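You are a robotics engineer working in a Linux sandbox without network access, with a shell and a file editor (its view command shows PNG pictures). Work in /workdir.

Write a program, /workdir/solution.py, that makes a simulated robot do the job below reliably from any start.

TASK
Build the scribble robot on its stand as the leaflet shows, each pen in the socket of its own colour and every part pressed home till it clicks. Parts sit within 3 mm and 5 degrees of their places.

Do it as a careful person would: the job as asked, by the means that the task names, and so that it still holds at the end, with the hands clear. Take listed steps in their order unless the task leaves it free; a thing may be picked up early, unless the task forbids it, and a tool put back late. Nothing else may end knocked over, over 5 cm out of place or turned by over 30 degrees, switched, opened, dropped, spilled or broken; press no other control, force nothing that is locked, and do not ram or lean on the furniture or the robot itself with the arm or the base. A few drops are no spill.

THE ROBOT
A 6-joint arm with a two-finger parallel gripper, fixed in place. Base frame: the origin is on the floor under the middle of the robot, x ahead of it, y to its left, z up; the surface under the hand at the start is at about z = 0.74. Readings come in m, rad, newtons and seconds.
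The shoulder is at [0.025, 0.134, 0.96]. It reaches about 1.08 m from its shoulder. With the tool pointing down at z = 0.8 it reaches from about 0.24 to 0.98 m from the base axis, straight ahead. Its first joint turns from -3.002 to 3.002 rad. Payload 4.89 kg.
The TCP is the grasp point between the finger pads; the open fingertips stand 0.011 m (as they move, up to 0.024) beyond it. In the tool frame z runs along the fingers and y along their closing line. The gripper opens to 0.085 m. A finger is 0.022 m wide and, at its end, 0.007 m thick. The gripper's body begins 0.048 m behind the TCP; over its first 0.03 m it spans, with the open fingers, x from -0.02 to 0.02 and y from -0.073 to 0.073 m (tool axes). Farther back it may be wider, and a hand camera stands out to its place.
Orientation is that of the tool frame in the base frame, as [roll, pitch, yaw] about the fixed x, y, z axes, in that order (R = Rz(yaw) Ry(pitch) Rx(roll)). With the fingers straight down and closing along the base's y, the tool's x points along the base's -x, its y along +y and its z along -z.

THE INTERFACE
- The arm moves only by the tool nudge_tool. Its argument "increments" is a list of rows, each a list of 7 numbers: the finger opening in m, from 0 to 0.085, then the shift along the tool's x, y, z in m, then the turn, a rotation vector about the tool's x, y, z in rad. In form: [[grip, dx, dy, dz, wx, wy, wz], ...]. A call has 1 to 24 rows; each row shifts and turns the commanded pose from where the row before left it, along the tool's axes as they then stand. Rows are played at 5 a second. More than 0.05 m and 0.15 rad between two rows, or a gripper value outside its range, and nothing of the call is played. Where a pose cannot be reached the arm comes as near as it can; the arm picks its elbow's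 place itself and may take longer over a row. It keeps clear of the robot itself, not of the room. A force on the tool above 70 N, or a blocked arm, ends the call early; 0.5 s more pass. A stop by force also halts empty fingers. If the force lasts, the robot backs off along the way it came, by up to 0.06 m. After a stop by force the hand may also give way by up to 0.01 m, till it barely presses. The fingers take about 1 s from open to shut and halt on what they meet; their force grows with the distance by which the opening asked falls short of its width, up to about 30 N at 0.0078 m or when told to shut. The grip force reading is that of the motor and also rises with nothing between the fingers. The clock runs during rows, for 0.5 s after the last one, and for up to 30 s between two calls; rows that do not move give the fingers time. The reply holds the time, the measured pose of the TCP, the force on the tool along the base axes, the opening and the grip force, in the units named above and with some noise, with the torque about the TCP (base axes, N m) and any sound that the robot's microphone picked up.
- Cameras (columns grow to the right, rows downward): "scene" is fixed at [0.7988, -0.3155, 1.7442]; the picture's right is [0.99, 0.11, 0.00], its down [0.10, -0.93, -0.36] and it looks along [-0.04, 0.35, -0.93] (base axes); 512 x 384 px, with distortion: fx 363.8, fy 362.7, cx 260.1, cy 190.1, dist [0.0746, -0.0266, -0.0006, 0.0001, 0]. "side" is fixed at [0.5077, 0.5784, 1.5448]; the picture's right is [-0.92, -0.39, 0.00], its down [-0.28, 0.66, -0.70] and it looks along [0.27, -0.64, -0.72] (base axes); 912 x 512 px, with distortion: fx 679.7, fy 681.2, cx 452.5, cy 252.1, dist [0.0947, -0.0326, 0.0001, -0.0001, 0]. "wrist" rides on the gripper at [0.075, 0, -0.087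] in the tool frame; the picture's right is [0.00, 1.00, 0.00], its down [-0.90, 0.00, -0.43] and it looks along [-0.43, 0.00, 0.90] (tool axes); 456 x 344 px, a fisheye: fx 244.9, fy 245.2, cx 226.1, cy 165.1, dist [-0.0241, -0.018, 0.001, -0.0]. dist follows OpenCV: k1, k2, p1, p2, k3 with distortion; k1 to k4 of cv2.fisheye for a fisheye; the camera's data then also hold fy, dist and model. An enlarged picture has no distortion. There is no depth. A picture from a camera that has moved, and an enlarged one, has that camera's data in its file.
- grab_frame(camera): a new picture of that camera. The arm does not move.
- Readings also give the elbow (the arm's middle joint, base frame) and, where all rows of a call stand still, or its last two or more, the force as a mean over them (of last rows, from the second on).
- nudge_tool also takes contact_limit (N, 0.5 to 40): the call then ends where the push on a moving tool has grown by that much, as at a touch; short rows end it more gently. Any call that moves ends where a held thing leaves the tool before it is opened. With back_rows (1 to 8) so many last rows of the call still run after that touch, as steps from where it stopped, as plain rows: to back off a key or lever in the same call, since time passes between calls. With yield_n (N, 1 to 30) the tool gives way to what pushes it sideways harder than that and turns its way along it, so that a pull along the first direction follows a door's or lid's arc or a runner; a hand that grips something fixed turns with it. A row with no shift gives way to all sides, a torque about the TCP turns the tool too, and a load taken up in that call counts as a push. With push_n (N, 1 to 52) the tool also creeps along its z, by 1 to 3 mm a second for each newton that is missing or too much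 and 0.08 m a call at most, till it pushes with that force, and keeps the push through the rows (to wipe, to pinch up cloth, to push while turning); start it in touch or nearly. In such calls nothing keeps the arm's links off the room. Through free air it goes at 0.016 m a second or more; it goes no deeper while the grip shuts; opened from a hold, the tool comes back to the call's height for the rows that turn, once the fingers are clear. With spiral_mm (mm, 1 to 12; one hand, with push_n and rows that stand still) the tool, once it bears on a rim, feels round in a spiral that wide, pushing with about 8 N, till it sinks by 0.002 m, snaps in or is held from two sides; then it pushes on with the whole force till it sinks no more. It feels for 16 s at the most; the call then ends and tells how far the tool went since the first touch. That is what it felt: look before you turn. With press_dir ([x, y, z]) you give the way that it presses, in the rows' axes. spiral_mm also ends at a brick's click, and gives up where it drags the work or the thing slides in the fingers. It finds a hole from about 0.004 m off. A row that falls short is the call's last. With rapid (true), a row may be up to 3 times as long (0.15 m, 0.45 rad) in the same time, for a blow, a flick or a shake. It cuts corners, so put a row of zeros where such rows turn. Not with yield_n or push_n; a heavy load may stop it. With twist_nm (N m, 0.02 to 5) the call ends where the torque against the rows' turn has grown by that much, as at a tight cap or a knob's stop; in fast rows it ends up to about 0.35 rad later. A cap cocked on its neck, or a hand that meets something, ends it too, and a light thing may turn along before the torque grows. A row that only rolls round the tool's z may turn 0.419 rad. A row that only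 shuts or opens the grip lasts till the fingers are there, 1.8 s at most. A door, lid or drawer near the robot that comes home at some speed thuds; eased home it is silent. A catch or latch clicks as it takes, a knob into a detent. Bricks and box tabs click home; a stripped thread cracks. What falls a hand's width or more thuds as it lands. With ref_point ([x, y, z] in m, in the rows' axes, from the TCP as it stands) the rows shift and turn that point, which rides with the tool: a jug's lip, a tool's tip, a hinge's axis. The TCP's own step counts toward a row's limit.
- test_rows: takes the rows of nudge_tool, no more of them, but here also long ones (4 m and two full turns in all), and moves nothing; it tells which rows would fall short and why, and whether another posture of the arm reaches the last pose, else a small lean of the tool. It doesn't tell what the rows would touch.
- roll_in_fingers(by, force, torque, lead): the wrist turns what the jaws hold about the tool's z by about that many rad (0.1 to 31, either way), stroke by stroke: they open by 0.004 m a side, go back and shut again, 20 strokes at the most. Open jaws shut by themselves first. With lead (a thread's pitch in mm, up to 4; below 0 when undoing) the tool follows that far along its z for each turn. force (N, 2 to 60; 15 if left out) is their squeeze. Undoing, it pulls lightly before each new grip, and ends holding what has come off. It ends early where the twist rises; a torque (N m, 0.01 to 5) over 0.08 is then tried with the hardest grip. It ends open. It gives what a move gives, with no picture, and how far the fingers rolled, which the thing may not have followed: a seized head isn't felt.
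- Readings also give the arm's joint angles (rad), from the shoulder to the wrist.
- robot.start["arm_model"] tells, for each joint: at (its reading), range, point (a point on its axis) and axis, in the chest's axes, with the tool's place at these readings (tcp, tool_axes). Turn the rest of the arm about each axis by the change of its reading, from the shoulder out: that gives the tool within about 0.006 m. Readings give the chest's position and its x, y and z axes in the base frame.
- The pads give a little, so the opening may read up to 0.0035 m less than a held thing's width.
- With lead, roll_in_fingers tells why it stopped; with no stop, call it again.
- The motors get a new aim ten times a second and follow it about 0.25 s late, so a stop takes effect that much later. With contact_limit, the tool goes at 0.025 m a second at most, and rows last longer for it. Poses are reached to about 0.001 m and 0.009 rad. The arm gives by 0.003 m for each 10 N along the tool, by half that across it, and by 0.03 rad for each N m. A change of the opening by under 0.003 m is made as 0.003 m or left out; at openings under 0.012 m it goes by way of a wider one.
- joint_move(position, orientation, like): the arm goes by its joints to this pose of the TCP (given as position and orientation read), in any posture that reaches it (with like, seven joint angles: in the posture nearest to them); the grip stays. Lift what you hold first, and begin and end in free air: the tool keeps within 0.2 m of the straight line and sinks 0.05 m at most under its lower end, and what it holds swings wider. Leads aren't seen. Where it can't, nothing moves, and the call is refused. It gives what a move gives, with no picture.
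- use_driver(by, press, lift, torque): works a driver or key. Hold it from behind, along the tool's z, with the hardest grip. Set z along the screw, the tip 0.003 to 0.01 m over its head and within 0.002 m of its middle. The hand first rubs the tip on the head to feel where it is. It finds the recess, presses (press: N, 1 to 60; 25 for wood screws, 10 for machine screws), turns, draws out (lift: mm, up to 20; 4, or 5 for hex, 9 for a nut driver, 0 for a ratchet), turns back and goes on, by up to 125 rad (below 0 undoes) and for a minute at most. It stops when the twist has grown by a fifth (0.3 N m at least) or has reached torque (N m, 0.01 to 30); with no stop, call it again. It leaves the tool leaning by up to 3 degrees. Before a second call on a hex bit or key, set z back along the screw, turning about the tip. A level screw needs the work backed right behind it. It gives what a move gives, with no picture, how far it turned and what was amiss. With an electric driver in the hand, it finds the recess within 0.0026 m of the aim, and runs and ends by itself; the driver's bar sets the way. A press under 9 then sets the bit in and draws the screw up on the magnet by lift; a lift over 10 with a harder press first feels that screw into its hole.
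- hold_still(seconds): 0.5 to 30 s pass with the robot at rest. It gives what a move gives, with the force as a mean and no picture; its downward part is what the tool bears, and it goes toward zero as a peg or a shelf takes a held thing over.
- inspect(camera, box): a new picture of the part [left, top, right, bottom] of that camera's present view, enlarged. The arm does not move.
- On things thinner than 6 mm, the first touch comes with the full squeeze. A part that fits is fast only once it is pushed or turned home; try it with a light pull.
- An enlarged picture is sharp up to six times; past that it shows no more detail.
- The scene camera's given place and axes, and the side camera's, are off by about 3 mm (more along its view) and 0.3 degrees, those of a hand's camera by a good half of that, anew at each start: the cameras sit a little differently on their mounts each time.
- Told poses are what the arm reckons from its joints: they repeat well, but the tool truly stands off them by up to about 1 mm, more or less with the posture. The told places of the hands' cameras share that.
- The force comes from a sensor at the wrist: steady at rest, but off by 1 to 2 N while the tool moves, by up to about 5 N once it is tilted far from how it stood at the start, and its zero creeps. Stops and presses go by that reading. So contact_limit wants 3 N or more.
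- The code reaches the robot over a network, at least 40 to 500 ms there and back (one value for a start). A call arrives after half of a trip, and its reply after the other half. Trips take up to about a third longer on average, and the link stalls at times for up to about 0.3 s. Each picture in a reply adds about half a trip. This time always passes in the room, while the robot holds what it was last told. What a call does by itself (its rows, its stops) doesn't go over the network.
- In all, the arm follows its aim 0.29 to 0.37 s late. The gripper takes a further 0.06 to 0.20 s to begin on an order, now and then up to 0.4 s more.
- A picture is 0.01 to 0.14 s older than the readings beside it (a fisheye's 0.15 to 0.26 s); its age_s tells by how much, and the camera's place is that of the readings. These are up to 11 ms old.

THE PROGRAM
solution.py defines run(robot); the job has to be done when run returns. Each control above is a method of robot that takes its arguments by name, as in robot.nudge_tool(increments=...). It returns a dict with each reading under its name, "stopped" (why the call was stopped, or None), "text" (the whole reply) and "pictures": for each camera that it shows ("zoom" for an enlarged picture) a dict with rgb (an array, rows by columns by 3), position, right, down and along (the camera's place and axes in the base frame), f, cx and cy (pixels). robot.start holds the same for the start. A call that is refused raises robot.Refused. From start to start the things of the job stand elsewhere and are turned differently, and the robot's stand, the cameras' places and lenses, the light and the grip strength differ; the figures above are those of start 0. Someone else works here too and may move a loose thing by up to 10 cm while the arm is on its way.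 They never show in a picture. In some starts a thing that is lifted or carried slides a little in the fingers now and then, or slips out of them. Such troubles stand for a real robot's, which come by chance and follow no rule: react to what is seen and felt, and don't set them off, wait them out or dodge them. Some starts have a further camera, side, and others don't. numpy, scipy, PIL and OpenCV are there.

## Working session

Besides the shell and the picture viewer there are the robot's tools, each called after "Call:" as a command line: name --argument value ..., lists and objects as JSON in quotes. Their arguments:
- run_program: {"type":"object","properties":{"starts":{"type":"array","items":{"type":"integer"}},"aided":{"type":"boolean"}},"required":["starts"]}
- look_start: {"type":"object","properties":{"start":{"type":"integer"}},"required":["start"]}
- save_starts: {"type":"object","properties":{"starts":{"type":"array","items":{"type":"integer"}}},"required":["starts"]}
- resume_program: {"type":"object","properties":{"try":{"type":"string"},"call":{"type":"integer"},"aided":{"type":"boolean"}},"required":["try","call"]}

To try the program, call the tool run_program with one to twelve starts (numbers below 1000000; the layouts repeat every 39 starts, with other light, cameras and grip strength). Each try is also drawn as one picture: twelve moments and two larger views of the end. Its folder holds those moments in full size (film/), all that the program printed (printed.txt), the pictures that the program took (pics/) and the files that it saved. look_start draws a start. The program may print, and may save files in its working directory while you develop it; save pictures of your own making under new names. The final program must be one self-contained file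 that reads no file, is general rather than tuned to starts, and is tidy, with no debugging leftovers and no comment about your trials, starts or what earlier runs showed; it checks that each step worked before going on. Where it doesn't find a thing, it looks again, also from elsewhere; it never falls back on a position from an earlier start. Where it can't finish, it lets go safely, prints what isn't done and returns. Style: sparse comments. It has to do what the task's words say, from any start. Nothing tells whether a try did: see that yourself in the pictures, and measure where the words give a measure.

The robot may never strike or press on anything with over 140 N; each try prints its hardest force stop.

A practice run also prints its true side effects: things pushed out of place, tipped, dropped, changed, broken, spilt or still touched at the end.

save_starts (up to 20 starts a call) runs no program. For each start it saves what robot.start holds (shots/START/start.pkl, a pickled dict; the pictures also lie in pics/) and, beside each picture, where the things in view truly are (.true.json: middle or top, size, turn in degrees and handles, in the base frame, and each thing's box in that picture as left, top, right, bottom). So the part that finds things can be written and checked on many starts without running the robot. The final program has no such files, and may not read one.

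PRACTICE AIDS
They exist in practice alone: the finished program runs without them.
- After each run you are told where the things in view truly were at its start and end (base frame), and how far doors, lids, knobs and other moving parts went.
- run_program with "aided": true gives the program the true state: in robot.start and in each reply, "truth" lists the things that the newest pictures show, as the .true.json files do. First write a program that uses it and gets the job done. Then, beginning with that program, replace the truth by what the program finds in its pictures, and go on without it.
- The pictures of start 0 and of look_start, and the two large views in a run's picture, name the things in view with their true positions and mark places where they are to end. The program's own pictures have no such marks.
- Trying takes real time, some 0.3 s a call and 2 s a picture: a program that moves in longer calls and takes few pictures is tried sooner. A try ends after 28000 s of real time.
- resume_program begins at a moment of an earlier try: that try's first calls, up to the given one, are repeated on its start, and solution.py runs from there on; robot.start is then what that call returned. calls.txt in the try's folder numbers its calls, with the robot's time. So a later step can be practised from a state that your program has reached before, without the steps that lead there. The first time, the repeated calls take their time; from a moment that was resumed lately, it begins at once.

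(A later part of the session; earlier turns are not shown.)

```bash
cd /workdir; cat m/e_room.py
```

```text
# ---------------------------------------------------------------- planning

WRIST_RADIUS = 62.0


class Room:
    """What is known to stand where."""

    def __init__(self, kinematics):
        self.kinematics, self.parts = kinematics, leaflet_steps()
        self.deck = self.board = self.leaflet = None

    def follow_deck(self):
        """Moves the board, and what lies on it, to where the deck now is."""
        board = upright(self.deck) @ inv(ON_STAND)
        for part in self.parts:
            if part.T is not None:
                part.T = board @ inv(self.board) @ part.T
        self.board = board
        if self.leaflet is None:
            self.leaflet = board @ shift(y=BOARD[1] / 2 + 15)

    def other_parts(self, part):
        return [(p.kind.solids, self.deck @ p.seat if p.fitted else p.T)
                for p in self.parts if p is not part and p.T is not None]

    def bodies(self, without=None):
        holders = [(p.kind.holder, self.board @ p.home) for p in self.parts if p.home is not None and p.kind.holder]
        return [(DECK, self.deck), (STAND, self.deck), *holders, *self.other_parts(without)]

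    def under_deck(self, kind, T):
        P = apply(inv(self.deck) @ T, corners(kind.solids))
        return P[:, 2].max() < 0 and norm(P[:, :2], axis=1).min() < 79

    def in_socket(self, part, T):
        kind, off = part.kind, inv(self.deck @ part.seat) @ T
        return (off[2, 3] < kind.depth - 3 and norm(apply(off, (0, 0, kind.nose))[:2]) < 3 and lean(off) < 0.15
                and (kind.turns != 1 or abs(heading(off)) < 0.07))

    def pushed_clear(self, T, joints, outline, height=OVERHEAD):
        """The nearest pose that has hand and wrist so high above the board, and short of the leaflet."""
        P = apply(T, np.vstack([outline, self.kinematics.wrist(joints)]))
        radius = np.r_[np.zeros(len(outline)), [WRIST_RADIUS] * 3]
        rise = max(0, self.board[2, 3] + height - (P[:, 2] - radius).min()) * UP
        _, y, z = apply(inv(self.leaflet), P + rise).T
        beyond = (y + radius - 0.3 * z)[z - radius < 255].max(initial=0)
        return shift(*(rise - beyond * self.leaflet[:3, 1])) @ T


@dataclass
class Route:
    T: np.ndarray       # the part's pose
    grasp: Grasp
    back: float         # the open hand comes down this far back along its fingers
    out: np.ndarray     # the level move after which the part can go straight up


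class Planner:
    """Finds grasps of one part that are in reach and keep clear of everything else."""

    def __init__(self, room, part):
        self.room, self.part, self.kind, self.routes = room, part, part.kind, {}
        rim = block(*BOARD[:2], -1, 0)
        self.things = surface(room.bodies(part))
        self.cloud = np.vstack([self.things, apply(room.board, rim.on_edges(rim.sharp, 5)[0])])
        self.own = surface([(part.kind.solids, np.eye(4))])
        self.axes = np.array([grasp.tool[:3, :3] for grasp in part.kind.grasps])

    def clear(self, tools, boxes):
        for tool in tools:
            P = apply(inv(self.room.board) @ tool, box_corners(boxes))
            floor = np.where((np.abs(P[:, :2]) < BOARD[:2] / 2).all(1), 0, -BOARD[2])
            if (P[:, 2] - floor).min() < 1 or distance_to_boxes(self.cloud, boxes, tool) < 0.3:
                return False
        return True

    def clear_way_up(self, tool, via, boxes):
        top = shift(z=max(0, self.room.board[2, 3] + OVERHEAD - via[2, 3])) @ via
        return self.clear(line(tool, via, 8) + line(via, top, 12), boxes)

    def in_reach(self, tool, outline):
        room, kinematics = self.room, self.room.kinematics
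        joints = kinematics.solve(tool)
        if joints is None or not np.allclose(room.pushed_clear(tool, joints, outline, -99), tool):
            return False
        wrist = apply(tool, kinematics.wrist(joints))
        free = min(wrist[:, 2].min() - room.board[2, 3], norm(self.things - wrist[:, None], axis=2).min())
        return free > WRIST_RADIUS and kinematics.solve(room.pushed_clear(tool, joints, outline)) is not None

    def ways_out(self, T, tool):
        if not self.room.under_deck(self.kind, T):
            yield shift()
            return
        outward = unit((tool[:3, 3] - self.room.deck[:3, 3]) * (1, 1, 0))
        box = np.array([[self.own.min(0) + 2, self.own.max(0) - 2]])
        for distance, angle in product(range(10, 100, 10), (0, 0.5, -0.5, 1, -1)):
            out = shift(*apply(turn(z=angle), distance * outward + 3 * UP))
            if not self.room.under_deck(self.kind, out @ T) and all(
                    distance_to_boxes(self.things, box, S) > 0 for S in line(T, out @ T, 6)[1:]):
                yield out

    def route(self, T, grasp):
        """How the hand gets to the part at T and away with it; None if it cannot."""
        tool, boxes = T @ grasp.tool, hand_boxes(grasp.width, grasp.opening)
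        outline = np.vstack([box_corners(boxes), apply(inv(grasp.tool), corners(self.kind.solids))])
        if not self.clear([tool], boxes) or not self.in_reach(tool, outline):
            return None
        back = next((b for b in (45, 80) if self.clear_way_up(tool, tool @ shift(z=-b), boxes)
                     and self.in_reach(tool @ shift(z=-b), box_corners(boxes))), None)
        out = back and next((S for S in self.ways_out(T, tool) if self.clear_way_up(tool, S @ tool, boxes)), None)
        return None if out is None else Route(T, grasp, back, out)

    def downward(self, T):
        """Which grasps of the part at T have the fingers point downward and close about level."""
        _, y, z = (T[2, :3] @ self.axes).T
        return (z < -0.48) & (np.abs(y) < 0.45)

    def first_route(self, poses, usable, i):
        grasp = self.kind.grasps[i]
        for T in compress(poses, usable[:, i]):
            key = T.tobytes(), i
            if key not in self.routes:
                pinched = distance_to_boxes(self.own, hand_boxes(grasp.width, grasp.width), grasp.tool)
                self.routes[key] = self.route(T, grasp) if pinched > -0.4 else None
            if self.routes[key]:
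                return self.routes[key]
        return None

    def link(self, start, goal, tries):
        """The routes at both ends for the best grasp that takes the part from one pose to another."""
        starts, goals = self.kind.alike(start), self.kind.alike(goal)
        at_start, at_goal = (np.array([self.downward(T) for T in poses]) for poses in (starts, goals))
        picks = ((i, self.first_route(starts, at_start, i)) for i in np.flatnonzero(at_start.any(0) & at_goal.any(0)))
        for i, pick in islice(((i, pick) for i, pick in picks if pick), tries):
            put = self.first_route(goals, at_goal, i)
            if put:
                return pick, put
        return None

    def to_seat(self, start, tries):
        seat = self.room.deck @ self.part.seat
        routes = self.link(start, seat, tries)
        if not routes and self.kind.turns == 2 and lean(start) > 0.3:
            routes = self.link(start, seat @ turn(z=np.pi), tries)
        return routes

    def resting_places(self):
        """Poses in which the part can be left: on free patches of the board, or in its holder."""
        room, kind = self.room, self.kind
        grid = apply(room.board, lattice(span(220, 20), span(80, 20), [0]))
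        free = cKDTree(self.things[:, :2]).query(grid[:, :2])[0]
        patches = list(islice(peaks(grid, np.minimum(free, 60) - 0.03 * norm(grid[:, :2], axis=1), -99, 70), 4))
        for side, patch, yaw in product(kind.sides[not kind.stands:3], patches, np.radians(range(0, 360, 30))):
            P = apply(side, self.own)
            low, high = P.min(0), P.max(0)
            T = pose(patch, (0, 0, yaw)) @ shift(*-(low + high)[:2] / 2, -low[2]) @ side
            if distance_to_boxes(self.things, np.array([[self.own.min(0), self.own.max(0)]]), T) > 4:
                yield T
        if kind.holder and self.part.home is not None:
            yield room.board @ self.part.home

    def plan(self):
        """Routes to the seat or, failing that, to a place where the part can be taken better."""
        start = self.part.T
        routes = self.to_seat(start, 200)
        if routes:
            return *routes, True
        for place in self.resting_places():
            routes = self.link(start, place, 30)
            if routes and (place[2, 2] > start[2, 2] + 0.5 or self.to_seat(place, 60)):
                return *routes, False
        raise Trouble("the hand cannot get at it")
```

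```bash
cd /workdir; cat m/f_build.py
```

```text
# ---------------------------------------------------------------- the job

class Builder:
    def __init__(self, robot):
        self.robot, self.arm = robot, Arm(robot)
        self.room = Room(self.arm.kinematics)
        self.held = None    # the part in the hand
        self.grip = None    # its pose in the tool's frame
        self.grasp = None

    # ---- moving

    def move(self, *goals, **options):
        arrived = self.arm.move(*goals, **options)
        if self.held and self.arm.gap < 4:
            self.held = None
            raise Trouble("it slipped out of the fingers")
        return arrived

    def outline(self):
        P = box_corners(hand_boxes(0, 85))
        return np.vstack([P, apply(self.grip, corners(self.held.kind.solids))]) if self.held else P

    def travel(self, goal, opening=85.0, down=False):
        """Goes up, and across above everything, till the hand is over a pose or down at it."""
        arm, kinematics, outline = self.arm, self.arm.kinematics, self.outline()
        start, first, last = arm.aim, arm.joints, kinematics.solve(goal)
        if last is None:
            raise Trouble("a pose is out of reach")
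        speed = 22 if self.held else 35
        rows = int(max(norm(goal[:2, 3] - start[:2, 3]) / speed, np.abs(last - first)[3:].sum() / 0.12)) + 1
        way = []
        for s in np.linspace(0, 1, rows + 1):
            joints, T = first + s * (last - first), between(start, goal, s)
            if 0 < s < 1:
                T = placed(kinematics.forward(joints)[0], T[:3, 3])
            way.append(self.room.pushed_clear(T, joints, outline))
        arrived = way[0][2, 3] < start[2, 3] + 3 or self.move(way[0], speed=speed)
        if not self.held:
            arm.opening = opening
        if not (arrived and self.move(*way[1:], *[way[-1], goal] * down, speed=36, rest=2)):
            raise Trouble("the arm was stopped on its way")

    # ---- finding the deck

    def look(self, around, radius, without=None):
        """A close picture, with the things that may hide something in it."""
        near = [(solids, T) for solids, T in self.room.bodies(without)
                if solids is not without and norm(T[:2, 3] - np.reshape(around, (-1, 3)).mean(0)[:2]) < 170]
        if self.held and self.held is not without:
            near.append((self.held.kind.solids, self.arm.T @ self.grip))
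        return self.arm.look(around, radius, near)

    def measure_deck(self, around, radius, reach):
        """Fits the deck anew in a close picture; False if it is not about where it was."""
        room, step = self.room, reach / 6
        view = self.look(around, radius, DECK) if room.board is not None else self.arm.look(around, radius)
        poses = [room.deck @ turn(z=a) for a in span(reach / 80, 0.02)]
        T, _ = match([view], DECK, poses, lattice(span(reach, step), span(reach, step), [0]), step)
        T, share = fit([view], DECK, T, (3, 3, 3, 0.01, 0.01, 0.03), 1.5 * step)
        if share > 0.55:
            room.deck = T
        return share > 0.55

    def vantage(self, x, y, yaw):
        """Goes high above a place, to look across a line at the given yaw from the robot's side."""
        yaw = yaw + np.pi / 2 * (1 if np.sin(yaw) * x - np.cos(yaw) * y > 0 else -1)
        T = pointing_down((x, y, TABLE + 315), yaw) @ shift(x=25)
        while self.arm.kinematics.solve(T) is None and norm(T[:2, 3]) > 400:
            T = placed(T, T[:3, 3] * (0.97, 0.97, 1))
        if self.room.board is None:
            self.move(T, rest=2)
        else:
            self.travel(T)

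    def locate_deck(self):
        """Finds the deck from afar and ends above it; tells whether the board has moved."""
        room, before = self.room, self.room.deck

        def guesses():
            if before is not None:
                yield *before[:2, 3], heading(before)
            else:
                T, score = max((find_deck(View(p)) for p in self.robot.start["pictures"].values()),
                               key=lambda found: found[1])
                if score > 0.3:
                    yield *T[:2, 3], heading(T)
            for x, y in ((720, 0), (450, 0), (650, 350), (650, -350)):
                yield x, y, np.pi / 2

        for x, y, yaw in guesses():
            self.vantage(x, y, yaw)
            T, score = find_deck(self.arm.look())
            if score > 0.3 and norm(T[:2, 3] - (x, y)) + 100 * abs(np.sin(heading(T) - yaw)) > 35:
                self.vantage(*T[:2, 3], heading(T))
                T, score = find_deck(self.arm.look())
            for room.deck in [T] * (score > 0.3) + [before] * (before is not None):
                if any(self.measure_deck(room.deck[:3, 3], 88, reach) for reach in (9, 18)):
                    moved = room.board is None or norm((room.board @ ON_STAND - room.deck)[:2, 3]) > 3
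                    if moved:
                        room.follow_deck()
                    return moved
            room.deck = before
        raise Trouble("the deck was not found")

    def calibrate(self):
        """Works out the camera's true place on the hand, and its colour cast, from views of the deck."""
        arm, room = self.arm, self.room
        seen = [(arm.T, inv(arm.T @ arm.mount) @ room.deck)]
        for yaw, tilt, height in ((heading(arm.T), 0, 110), (heading(room.deck), 0.45, 165),
                                  (heading(room.deck), 0, 110)):
            T = pointing_down(room.deck[:3, 3] + height * UP, yaw, tilt) @ shift(x=-5)
            if arm.kinematics.solve(T) is not None:
                self.travel(T)
                if not self.measure_deck(room.deck[:3, 3], 88, 5):
                    raise Trouble("the deck is not where it was seen")
                seen.append((arm.T, inv(arm.T @ arm.mount) @ room.deck))
        marks = np.c_[disc(40, 4), np.zeros(4)]

        def misses(x):
            mount, deck = arm.mount @ pose(x[:3], x[3:6]), room.deck @ pose(x[6:9], x[9:])
            off = [(apply(tool @ mount @ view, marks) - apply(deck, marks)) / (0.15, 0.15, 0.3)
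                   for tool, view in seen]
            return np.r_[np.ravel(off), x[:3] / 2.5, x[3:6] / 0.005]

        x = least_squares(misses, np.zeros(12), x_scale="jac").x
        if np.abs(misses(x)).max() > 12:
            raise Trouble("the views of the deck disagree")
        arm.mount, room.deck = arm.mount @ pose(x[:3], x[3:6]), room.deck @ pose(x[6:9], x[9:])
        room.follow_deck()
        view = arm.look(room.deck[:3, 3], 88)
        wood = np.median(sample(view.rgb, view.project(apply(room.deck, lattice(span(45, 3), span(45, 3), [0])))), 0)
        arm.balance = np.array([1.175, 1, 0.78]) * wood[1] / wood

    # ---- finding the parts

    def survey(self):
        """Finds the parts standing in their holders, the most colourful first."""
        room, views = self.room, []
        for side in (-1, 1):
            self.vantage(*apply(room.board, (150 * side, 0, 0))[:2], heading(room.board))
            views.append(self.arm.look(apply(room.board, (190 * side, 0, 30)), 160))
        for part in reversed(room.parts):
            known = room.other_parts(part)
            found = [f for view in views for f in find_standing(part.kind, view, room.board, known)]
            T, score = max(found, key=lambda f: f[1], default=(None, 0))
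            if score > 0.33:
                part.T, part.home = T, inv(room.board) @ T

    def viewpoints(self, point, height, tilts, count):
        """Takes the camera to so many places, well apart, from which it looks straight at a point."""
        arm, room, options, rays = self.arm, self.room, [], []
        for tilt, yaw in product(tilts, np.radians(range(0, 360, 30))):
            T = pointing_down((0, 0, room.board[2, 3] + height), yaw, tilt)
            ray, eye = (T @ arm.mount)[:3, 2:].T
            T = shift(*(point - eye - ray * (point[2] - eye[2]) / ray[2])) @ T
            joints = arm.kinematics.solve(T)
            if joints is not None and np.allclose(room.pushed_clear(T, joints, self.outline()), T):
                if unhidden(point[None], (T @ arm.mount)[:3, 3], [(DECK[:1] + STAND, room.deck)])[0]:
                    options.append((T, ray, joints, tilts.index(tilt)))
        for _ in range(count):
            options = [o for o in options if all(o[1] @ ray < 0.82 for ray in rays)]
            if options:
                T, ray, *_ = min(options, key=lambda o: norm(o[2] - arm.joints) + 4 * o[3])
                rays.append(ray)
                self.travel(T)
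                yield

    def examine(self, part, spot):
        """Looks closely from two sides at a spot where the part may be; True if it is there."""
        size = norm(corners(part.kind.solids) - part.kind.solids[0].middle, axis=1).max()
        views = [self.look(spot, size + 18, part)
                 for _ in self.viewpoints(spot, OVERHEAD + 35, (0, -0.25, 0.3, -0.5, 0.6), 2)]
        T, score = find_lying(part.kind, views, spot) if len(views) == 2 else (None, 0)
        if score > 0.5:
            reversed_ = part.kind.turns == 2 and T[:3, 0] @ (self.room.deck @ part.seat)[:3, 0] < 0
            part.T = T @ turn(z=np.pi * reversed_)
        return score > 0.5

    def search(self, part):
        """Looks all over the board, under the deck and on the table round about for a lost part."""
        room, paint = self.room, part.kind.solids[0].paint
        grid = apply(room.board, lattice(span(520, 5), span(230, 5), np.arange(-19, 105, 6)))
        best, second, fresh = np.zeros(len(grid)), np.zeros(len(grid)), np.ones(len(grid), bool)
        side = np.sign(part.home[0, 3]) if part.home is not None else 1
        rounds = [((130 * side, 0), (0, 0.3), 2), ((-130 * side, 0), (0, 0.3), 2),
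                  *[(at, (-0.5, -0.25), 2) for at in ((55, -45), (-55, -45), (55, 65), (-55, 65))],
                  ((350 * side, 0), (0.3, 0, 0.6), 2), ((-350 * side, 0), (0.3, 0, 0.6), 2)]
        for at, tilts, count in rounds:
            point = apply(room.board, (*at, 8))
            known = [([s for s in DECK if s.paint == paint], room.deck), *room.other_parts(part)]
            for _ in self.viewpoints(point, OVERHEAD + 70, tilts, count):
                view = self.arm.look()
                q = view.project(grid)
                merit = sample(view.blobs(paint, point, known + view.blockers), q) * view.shows(q)
                best, second = np.maximum(best, merit), np.maximum(second, np.minimum(best, merit))
            for spot in islice(peaks(grid, (second + 0.3 * np.minimum(best, 2 * second)) * fresh, 0.2, 30), 3):
                if self.examine(part, spot):
                    return
                fresh &= norm(grid - spot, axis=1) > 22
        raise Trouble("it was not found")

    def measure_part(self, part, reach):
        """Fits a part anew in a close picture; it counts as lost if it is not about where it was."""
        room, kind, T, step = self.room, part.kind, part.T, max(reach / 10, 0.5)
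        standing = lean(T) < 0.2
        at_home = standing and part.home is not None and norm((room.board @ part.home - T)[:3, 3]) < 5
        view = self.look(apply(T, corners(kind.solids[:3])), reach + 4, part)
        angles = [0] if standing and not kind.turns else span(0.03 * reach, 0.05)
        poses = [about(apply(T, kind.solids[0].middle), turn(z=a)) @ T for a in angles]
        T, score = match([view], kind.solids, poses, lattice(span(reach, step), span(reach, step), [0]), step)
        T, _ = match([view], kind.solids, [T], lattice(span(1.5, 0.25), span(1.5, 0.25), [0]), 0.25, False)
        play = kind.play if standing else 0.003
        sigma = 2, 2, 0.15, play, play, 0.1 if len(angles) > 1 else 1e-4
        T, share = fit([view], kind.solids, T, sigma, 1.0 if play > 0.01 else 0.5, shift(*T[:3, 3]))
        part.T = T if min(score, share) > 0.4 else None
        if part.T is None:
            raise Trouble("it is not where it was seen")
        if at_home:
            part.home = inv(room.board) @ upright(T)

    def measure_grip(self):
        """Finds how the part now sits in the fingers: as before, or slid and turned between the pads."""
        arm, solids = self.arm, self.held.kind.solids
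        T = arm.T @ self.grip
        view = self.look(apply(T, corners(solids)), 7, self.held)
        across = arm.T[:3, 1]
        down = unit(across * across[2] - UP)
        pads = placed(arm.T, apply(arm.T, (0, 0, 16)))
        pads[:3, :3] = np.c_[np.cross(across, down), across, down]
        offsets = lattice([0], span(1.5, 0.25), span(0.5, 0.25)) @ pads[:3, :3].T
        T, _ = match([view], solids, [T], offsets, 0.25, False)
        T, share = fit([view], solids, T, (0.15, 1, 0.3, 0.01, 0.006, 0.03), 0.4, pads)
        poses = [pads @ turn(y=a) @ inv(pads) @ T for a in span(0.4, 0.02)]
        offsets = lattice(span(1.8, 0.6), [0], np.arange(-6, 14, 0.3)) @ pads[:3, :3].T
        slid, _ = match([view], solids, poses, offsets, 0.3, False)
        slid, better = fit([view], solids, slid, (0.6, 1, 2, 0.01, 0.03, 0.03), 0.5, pads)
        before, after = (view.project(apply(S, corners(solids))) for S in (T, slid))
        moved = norm(after - before, axis=1).mean() / view.pixels_per_mm(pads[:3, 3])
        self.grip = inv(arm.T) @ (slid if better > share + 0.05 and moved > 0.4 else T)

    # ---- taking and leaving a part

    def fetch(self, part):
        """Picks a part up; gives the pose where it is to be laid down, or None if it can go to its seat."""
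        arm, room, kind = self.arm, self.room, part.kind
        if part.T is None:
            self.search(part)
        else:
            pick, *_ = Planner(room, part).plan()
            self.travel(pick.T @ pick.grasp.tool @ shift(z=-pick.back), pick.grasp.width + 30)
            self.measure_part(part, 10)
        pick, put, direct = Planner(room, part).plan()
        part.T, grasp = pick.T, pick.grasp
        if direct:
            part.seat = inv(room.deck) @ put.T
        self.travel(part.T @ grasp.tool @ shift(z=-pick.back), grasp.opening, down=True)
        self.measure_part(part, 3)
        self.grasp, tool = grasp, part.T @ grasp.tool
        if not (arm.move(tool @ shift(z=-20)) and arm.move(tool, contact_limit=5)):
            if norm((arm.T - tool)[:3, 3]) > 2.5:
                self.let_go(part, None, pick.back)
                raise Trouble("the fingers met something")
            arm.move(shift(z=1) @ arm.aim)
        arm.jaws(0)
        if not -3.6 < arm.gap - grasp.width < 2:
            self.let_go(part, None, pick.back)
            raise Trouble("the fingers did not close on it")
        self.held, self.grip, T, part.T = part, inv(arm.T) @ part.T, part.T, None
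        self.measure_grip()
        if not room.in_socket(part, T):
            rims = [s.corners[:, 2].max() - kind.nose for s in kind.holder if lean(T) < 0.2]
            way = [shift(z=pick.out[2, 3]), pick.out, shift(z=max(rims + [kind.depth * (T[2, 3] > TABLE + 30)]) + 8) @ pick.out]
            if not self.move(*[S @ arm.aim for S in way], contact_limit=12):
                self.move(tool, contact_limit=5)
                self.let_go(part, None, pick.back)
                raise Trouble("it did not come free")
        return None if direct else put.T

    def let_go(self, part, T, back=45):
        self.held, part.T = None, T
        self.arm.jaws(self.grasp.opening)
        self.arm.move(self.arm.aim @ shift(z=-back))

    def lay_down(self, part, place):
        arm, kind = self.arm, part.kind
        self.travel(place @ inv(self.grip))
        self.measure_grip()
        rims = [s.corners[:, 2].max() - kind.nose for s in kind.holder if lean(place) < 0.2]
        self.move(shift(z=max(rims + [0]) + 10) @ place @ inv(self.grip), speed=22)
        self.move(shift(z=-3) @ place @ inv(self.grip), contact_limit=4)
        spot = apply(arm.T @ self.grip, kind.solids[0].middle)
        self.let_go(part, None)
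        self.examine(part, spot)

    def put_aside(self, part):
        """Leaves the held part in its holder or on the board, wherever the present grip allows."""
        planner, grasp = Planner(self.room, part), replace(self.grasp, tool=inv(self.grip))
        places = [T for place in planner.resting_places() for T in part.kind.alike(place)]
        places.sort(key=lambda T: round((T @ grasp.tool)[2, 2], 1))
        self.lay_down(part, next((T for T in places if planner.route(T, grasp)), places[0]))

    # ---- putting a part in

    def over_seat(self, height):
        """The tool's pose that has the held part this high above its seat."""
        return self.room.deck @ self.held.seat @ shift(z=height) @ inv(self.grip)

    def height(self):
        return (self.arm.T @ self.grip - self.room.deck @ self.held.seat)[2, 3]

    def steer(self, goal):
        """Brings the nose over its socket, as closely as the arm's steps of about 1 mm allow."""
        arm, nose = self.arm, (0, 0, self.held.kind.nose)
        self.move(goal, rest=1)
        for _ in range(4):
            miss = (apply(goal @ self.grip, nose) - apply(arm.T @ self.grip, nose))[:2]
            if np.abs(miss).max() < 0.58:
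                break
            if norm(miss) > 4:
                raise Trouble("its socket is out of reach")
            self.move(shift(*(0.7 * miss * (np.abs(miss) > 0.5))) @ arm.aim, rest=1)

    def enter(self, part):
        arm, kind = self.arm, part.kind
        socket = apply(self.room.deck @ part.seat, (0, 0, kind.nose + kind.depth))
        self.travel(self.over_seat(kind.depth + 6))
        if not self.measure_deck(socket, 70, 6):
            raise Trouble("the deck is not where it was seen")
        self.measure_grip()
        for attempt, aside in enumerate((0, 0, 1, -1, 1j, -1j, 2, -2)):
            self.move(self.over_seat(kind.depth + 6), speed=22, rest=2)
            self.measure_deck(socket, 60, 2)
            self.measure_grip()
            aside *= np.exp(1j * heading(arm.T))
            self.steer(shift(aside.real, aside.imag) @ self.over_seat(kind.depth + 3))
            self.move(shift(z=-kind.depth - 5) @ arm.aim, contact_limit=4)
            for force in (8, 13)[:attempt + 1]:
                if self.height() > kind.depth - 3:
                    self.move(shift(z=-7) @ arm.aim, speed=2, contact_limit=force)
            if self.height() < kind.depth - 3:
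                return
            self.move(shift(z=8) @ arm.aim, speed=8)
        raise Trouble("it did not enter its socket")

    def insert(self, part):
        arm, room, clicks = self.arm, self.room, self.arm.clicks
        if not room.in_socket(part, arm.T @ self.grip):
            self.enter(part)
        for force in (13, 19, 25, 31, 38):
            if arm.clicks == clicks:
                self.move(shift(z=-max(self.height(), 0) - 12) @ arm.aim, speed=3, contact_limit=force)
        if arm.clicks == clicks:
            self.measure_grip()
            if room.in_socket(part, arm.T @ self.grip):
                self.let_go(part, arm.T @ self.grip)
            raise Trouble("it did not click")
        seat = room.deck @ part.seat
        self.let_go(part, seat)
        try:
            self.measure_part(part, 2)
        except Trouble:
            part.T = seat
            self.examine(part, apply(seat, part.kind.solids[0].middle))
        if norm((part.T - seat)[:3, 3]) > 4:
            raise Trouble("it is not in its place")
        part.fitted = True

    # ---- the steps in their order

    def prepare(self):
        for tries_left in (2, 1, 0):
            try:
                self.locate_deck()
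                self.calibrate()
                return self.survey()
            except Trouble:
                if not tries_left:
                    raise

    def fit_part(self, part):
        trouble = Trouble("it could not be brought to its socket")
        for _ in range(10):
            try:
                place = None if self.held else self.fetch(part)
                if place is None:
                    return self.insert(part)
                self.lay_down(part, place)
            except Trouble as error:
                trouble = error
                print(f"{part.name}: {trouble}; trying again")
                self.regroup(part)
        raise Trouble(f"{part.name}: {trouble}")

    def regroup(self, part):
        with suppress(Trouble):
            if not self.locate_deck() and self.held:
                self.put_aside(part)

    def leave(self):
        with suppress(Trouble):
            if self.held:
                self.put_aside(self.held)
        with suppress(Trouble):
            if self.room.board is not None:
                self.vantage(*apply(self.room.board, (0, -120, 0))[:2], heading(self.room.board))


def run(robot):
    builder = Builder(robot)
    try:
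        builder.prepare()
        for part in builder.room.parts:
            builder.fit_part(part)
    except (Trouble, robot.Refused) as trouble:
        print("Stopped:", trouble)
    builder.leave()
    missing = [part.name for part in builder.room.parts if not part.fitted]
    print("Not fitted: " + ", ".join(missing) if missing else "All parts have clicked home.")
```

```bash
cd /workdir; cat m/z_dev.py m/y_drop.py; cat tr.py ex.py t_plan.py t_lib.py; ls runs | tail -30; ls runs/021_start4 runs/021_start4/* | head -40
```

```text
# ===== development only =====
import pickle, time, traceback, sys
np.set_printoptions(precision=2, suppress=True, linewidth=220)
LOG, OUT, CTX = [], [], {}
def say(*a):
    OUT.append(' '.join(map(str, a)))
def rel(T):
    return 'None' if T is None else '%s %s' % (np.round(T[:3, 3], 2), np.round(np.degrees(rotvec(T)), 1))
_take, _look, _fit, _match, _nudge, _run, _lying, _plan = Arm.take, Arm.look, fit, match, Arm.nudge, run, find_lying, Planner.plan
def take(self, r):
    CTX['r'] = r
    return _take(self, r)
def look(self, around=None, radius=0.0, blockers=()):
    v = _look(self, around, radius, blockers)
    b = CTX.get('b');f = sys._getframe(1)
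    while f.f_code.co_name in ('look', '<listcomp>'): f = f.f_back
    LOG.append(dict(tag=f.f_code.co_name, pic=v.picture, T=v.T, tool=self.T, gap=self.gap, balance=self.balance, deck=b.room.deck, board=b.room.board, around=around,
                    held=b.held and b.held.name, grip=b.grip, fits=[], truth=CTX['r'].get('truth'), t=CTX['r']['time_s'], part=CTX.get('part'),
                    parts=[(p.name, p.T, p.home, p.seat, p.fitted) for p in b.room.parts]))
    return v
def fit(views, solids, T, *a, **k):
    B, share = _fit(views, solids, T, *a, **k)
    b = CTX['b'];name = 'deck' if solids is DECK else next(p.name for p in b.room.parts if p.kind.solids is solids)
    LOG[-1]['fits'].append((name, T, B, share))
    tag = LOG[-1]['tag']
    if tag in ('measure_grip', 'examine'):
        CTX.setdefault('sh', []).append('%.2f/%.2f' % (CTX['score'], share))
    elif name == 'deck':
        say('  #%d deck  sc %.2f sh %.2f  d %s' % (len(LOG) - 1, CTX['score'], share, rel(inv(b.room.deck) @ B)))
    else:
        say('  #%d %s sc %.2f sh %.2f  on board %s' % (len(LOG) - 1, name, CTX['painted'], share, rel(inv(b.room.board) @ B)))
    return B, share
def match(*a):
    T, s = _match(*a);CTX['score'] = s
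    if len(a) == 5: CTX['painted'] = s
    return T, s
def find_lying(kind, views, spot):
    CTX['sh'] = [];t = time.process_time();T, s = _lying(kind, views, spot);B = inv(CTX['b'].room.board)
    LOG[-1]['fits'].append((CTX['part'], T, T, s))
    say('  #%d EXAMINE' % (len(LOG) - 1), apply(B, spot).round(), *CTX['sh'], 'score %.2f' % s, apply(B @ T, kind.solids[0].middle), 'axis', (B @ T)[:3, 2], 'cpu %.1f' % (time.process_time() - t))
    return T, s
def plan(self):
    t = time.process_time();pick, put, direct = r = _plan(self);g = pick.grasp
    say('  plan', 'direct' if direct else 'STAGE ' + rel(inv(self.room.board) @ put.T), 'w', g.width, g.opening, 'tips', apply(g.tool, (0, 0, finger_reach(g.width))).round(1), 'tilt %.0f/%.0f' % tuple(180 - np.degrees(lean(x.T @ g.tool)) for x in (pick, put)),
        'back', pick.back, 'out', pick.out[:3, 3], 'cpu %.1f' % (time.process_time() - t))
    return r
Planner.plan = plan
def nudge(self, steps, **o):
    ok = _nudge(self, steps, **o);r = CTX['r'];b = CTX.get('b');CTX['calls'] = CTX.get('calls', 0) + 1
    heard = [l for l in r['text'].splitlines() if 'heard' in l]
    off = inv(b.room.deck @ b.held.seat) @ self.T @ b.grip if b and b.held else None
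    if o or heard or not ok or (off is not None and abs(off[:2, 3]).max() < 3):
        where = rel(shift(z=-b.held.kind.nose) @ off @ shift(z=b.held.kind.nose)) if off is not None else ''
        st = r['stopped'] or ''
        say('    t%.0f' % r['time_s'], *o.values(), where, 'F', r['contact_force'], 'gap %.1f' % self.gap, *heard, 'touch' if 'as much as was asked' in st else '!STOP ' + st[:70] if st else '')
    return ok
Arm.take, Arm.look, Arm.nudge = take, look, nudge
def traced(name):
    f = getattr(Builder, name)
    def g(self, *a, **k):
        names = [x.name for x in a if isinstance(x, Part)]
        if names: CTX['part'] = names[0]
        say('==', name, *names, 't%.0f' % CTX['r']['time_s'], 'call', CTX.get('calls', 0) + len(LOG) + 1)
        try:
            return f(self, *a, **k)
        except Trouble as e:
            say('!! TROUBLE in', name, e);raise
        finally:
            if name == 'survey':
                for p in self.room.parts: say('   ', p.name, rel(p.home))
            if name == 'calibrate': say('    mount', rel(inv(self.arm.told_mount) @ self.arm.mount), 'deck', rel(self.room.deck), self.arm.balance)
    setattr(Builder, name, g)
for _n in ('locate_deck', 'calibrate', 'survey', 'fetch', 'insert', 'search', 'lay_down', 'put_aside'):
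    traced(_n)
_mg = Builder.measure_grip
def measure_grip(self, *a, **k):
    G = self.grip;CTX['sh'] = []
    try:
        return _mg(self, *a, **k)
    finally:
        c = apply(inv(G), (0, 0, 18));D = shift(*-c) @ inv(G) @ self.grip @ shift(*c);big = norm(D[:3, 3]) > 1.2 or norm(rotvec(D)) > .035
        say('  #%d grip' % (len(LOG) - 1), *CTX['sh'], 'd', rel(D), '!SLID ' + self.held.name if big else '')
Builder.measure_grip = measure_grip
_init = Builder.__init__
def init(self, robot):
    CTX.pop('b', None);_init(self, robot);CTX['b'] = self
Builder.__init__ = init
def run(robot):
    try:
        _run(robot)
    except Exception:
        say(traceback.format_exc());print(traceback.format_exc()[-300:]);robot.grab_frame(camera='scene');robot.grab_frame(camera='wrist')
    finally:
        open('trace.txt', 'w').write('\n'.join(OUT) + '\n')
        pickle.dump(LOG, open('log.pkl', 'wb'))
        print('slid', sum('!SLID' in l for l in OUT), 'snaps', CTX['b'].arm.clicks, 'cpu %.0f' % time.process_time())
DROP_P=float(0.6)
RNG=np.random.default_rng(0);DROPPED=set()
_nudge2=Arm.nudge
def nudge2(self,steps,**o):
    b=CTX.get('b');f=sys._getframe(1);names=[]
    while f: names.append(f.f_code.co_name);f=f.f_back
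    if b and b.held and b.held.name not in DROPPED and 'travel' in names and len(steps)>5 and not o and norm(sum(S[:2,3] for S in steps))>40:
        DROPPED.add(b.held.name)
        if RNG.random()<DROP_P:
            k=int(RNG.integers(0,max(1,len(steps)-4)))
            rows=[[(0 if i<k else (self.gap+6)/1000),*(S[:3,3]/1000).tolist(),*rotvec(S).tolist()] for i,S in enumerate(steps[:k+2])]
            self.take(self.robot.nudge_tool(increments=rows));say('  DROPPED',b.held.name,'at row',k,'of',len(steps))
            self.take(self.robot.nudge_tool(increments=[[(self.gap+6)/1000]+[0]*6]));self.jaws(0)
            return False
    return _nudge2(self,steps,**o)
Arm.nudge=nudge2
_run2=_run
def _run(robot):
    global RNG
    RNG=np.random.default_rng(int(np.sum(robot.start['pictures']['scene']['rgb'])))
    builder=Builder(robot);builder.prepare()
    import io,contextlib
    for part in builder.room.parts:
        try:
            with contextlib.redirect_stdout(io.StringIO()): builder.fit_part(part)
        except Trouble as e:
            print('FAILED',e);builder.leave();robot.grab_frame(camera='scene')
            if part.name=='motor': break
    builder.leave();print('dropped',sum('DROPPED' in l for l in OUT),'troubles',sum('!! TROUBLE' in l for l in OUT))
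import sys,re
for r in sys.argv[1:]:
    print('---',r);seen=set();part=None
    for l in open(f'runs/{r}/trace.txt'):
        if m:=re.match(r'== fetch (.*) t\d',l): part=m[1]
        if re.search(r'DROPPED|EXAMINE|TROUBLE|STAGE|tilt [3-9]\d|STOP',l):
            l=re.sub(r'\d\.\d\d/\d\.\d\d ','',l.strip());l=re.sub(r' cpu.*','',l);l=re.sub(r' +',' ',l)
            k=(part,re.sub(r'[-\d\. #]','',l))
            if k in seen: continue
            seen.add(k);print(l[:150])
exec(open('ov.py').read().split("if __name__")[0])
# ex.py run:idx ... : both examine views with the found pose
ims=[];lab=[]
for a in sys.argv[1:]:
    r,i=a.split(':');i=int(i);L=pickle.load(open(f'runs/{r[:3]}_start{r[4:]}/log.pkl','rb'))
    n,_,B,s=L[i]['fits'][-1]
    for j in (i-1,i):
        v=View(L[j]['pic'],L[j]['T']);ims.append(cv2.resize(overlay(v,[(KINDS[n],B)],1.0),(300,300),interpolation=cv2.INTER_AREA) if j==i else cv2.resize(v.picture['rgb'][...,::-1],(300,300),interpolation=cv2.INTER_AREA));lab.append(a if j==i else '')
cv2.imwrite('v/a.png',mont(ims,6,lab))
import pickle,glob,json,time,sys
exec(open('final.py').read())
np.set_printoptions(precision=1,suppress=True,linewidth=200)
NAMES={'shaker motor':'motor','off-centre weight':'weight','plug-in switch':'switch','teal block battery':'battery'}
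PARTS=leaflet_steps()
def make(n):
    s=pickle.load(open(f'shots/{n}/start.pkl','rb'));th={}
    for f in glob.glob(f'shots/{n}/pics/*.true.json'):
        for t in json.load(open(f))['things']: th[(t['name'],tuple(t['centre']))]=t
    room=Room(Kinematics(s));th=list(th.values())
    for p,q in zip(room.parts,PARTS): p.kind=q.kind
    T,sc=max((find_deck(View(p)) for p in s['pictures'].values()),key=lambda f:f[1])
    room.deck=pose(T[:3,3],(0,0,np.radians(-45)));room.follow_deck();room.sc=sc
    for t in th:
        nm=NAMES.get(t['name'],t['name'].replace(' felt',''))
        p=next((p for p in room.parts if p.T is None and (p.name==nm or 'lamp' in nm and 'lamp' in p.name)),None)
        if p:
            p.T=pose((*np.array(t['centre'][:2])*1000,765),(0,0,np.radians(t['yaw'])))@shift(-9.2*(nm=='weight'));p.home=inv(room.board)@p.T
    return room
def tilt(r): return round(180-np.degrees(lean(r.T@r.grasp.tool)))
if __name__=='__main__':
  for n in map(int,sys.argv[1:]):
    room=make(n);o=[];t=time.time()
    for p in room.parts:
        if p.T is None: o.append('-');p.T=room.deck@p.seat;p.fitted=True;continue
        try:
            a,b,d=Planner(room,p).plan();g=a.grasp
            o.append(('' if d else 'STAGE')+'%d/%.0f'%(tilt(a),apply(g.tool,(0,0,finger_reach(g.width)))[2])+('n' if g.opening-g.width<10 else '')+('' if g.width==p.kind.holds[0][3] else 'X'))
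        except Trouble: o.append('FAIL')
        p.fitted=True
    print(n,*o,'%.2f'%room.sc,room.deck[:2,3],'%.1fs'%(time.time()-t),flush=True)
import pickle,sys,glob,time
for f in ('a_geom','b_fit'): exec(open(f'm/{f}.py').read())
from mont import mont
np.set_printoptions(precision=2,suppress=True,linewidth=200)
def overlay(view,bodies,k=2,blockers=()):
    im=cv2.resize(view.picture['rgb'][...,::-1],None,fx=k,fy=k,interpolation=cv2.INTER_CUBIC)
    for i,(solids,T) in enumerate(bodies):
        P,D=visible_edges(solids,T,view.eye,6/k/view.pixels_per_mm(T[:3,3]),list(blockers)+[b for j,b in enumerate(bodies) if j!=i])
        for q in (view.project(apply(T,P))+.5)*k-.5:
            if np.abs(q).max()<5000: cv2.circle(im,tuple(np.round(q*16).astype(int).tolist()),10,[(255,0,255),(255,255,0),(0,255,255)][i%3],-1,cv2.LINE_AA,4)
    return im
M0=None
def wview(l,mount):
    A=camera_pose(l['pic']);A[:3,3]=l['p']*1000
    return View(l['pic'],A@mount)
CAM=pose(w=(0,0,0));CAM[:3,:3]=np.array([[0,1,0],[-.9026,0,-.4305],[-.4305,0,.9026]]).T
NOM=shift(*(CAM[:3,:3].T@[75,0,-87]))
018_start3
018_start4
018_start6
018_start7
018_start8
018_start9
019_start1
019_start12
019_start13
019_start9
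020_start1
020_start14
020_start18
020_start19
020_start20
020_start21
020_start22
020_start23
020_start28
020_start36
020_start8
020_start9
021_start2
021_start25
021_start26
021_start29
021_start32
021_start4
021_start5
021_start7
runs/021_start4/calls.txt
runs/021_start4/film.png
runs/021_start4/log.pkl
runs/021_start4/printed.txt
runs/021_start4/solution.py
runs/021_start4/trace.txt

runs/021_start4:
calls.txt
film
film.png
log.pkl
pics
printed.txt
solution.py
trace.txt

runs/021_start4/film:
00_0s.png
01_48s.png
02_82s.png
03_118s.png
04_167s.png
05_227s.png
06_302s.png
07_378s.png
08_522s.png
09_705s.png
10_787s.png
11_881s.png

runs/021_start4/pics:
000_scene.json
000_scene.png
000_side.json
000_side.png
000_wrist.json
000_wrist.png
001_wrist.json
001_wrist.png
```

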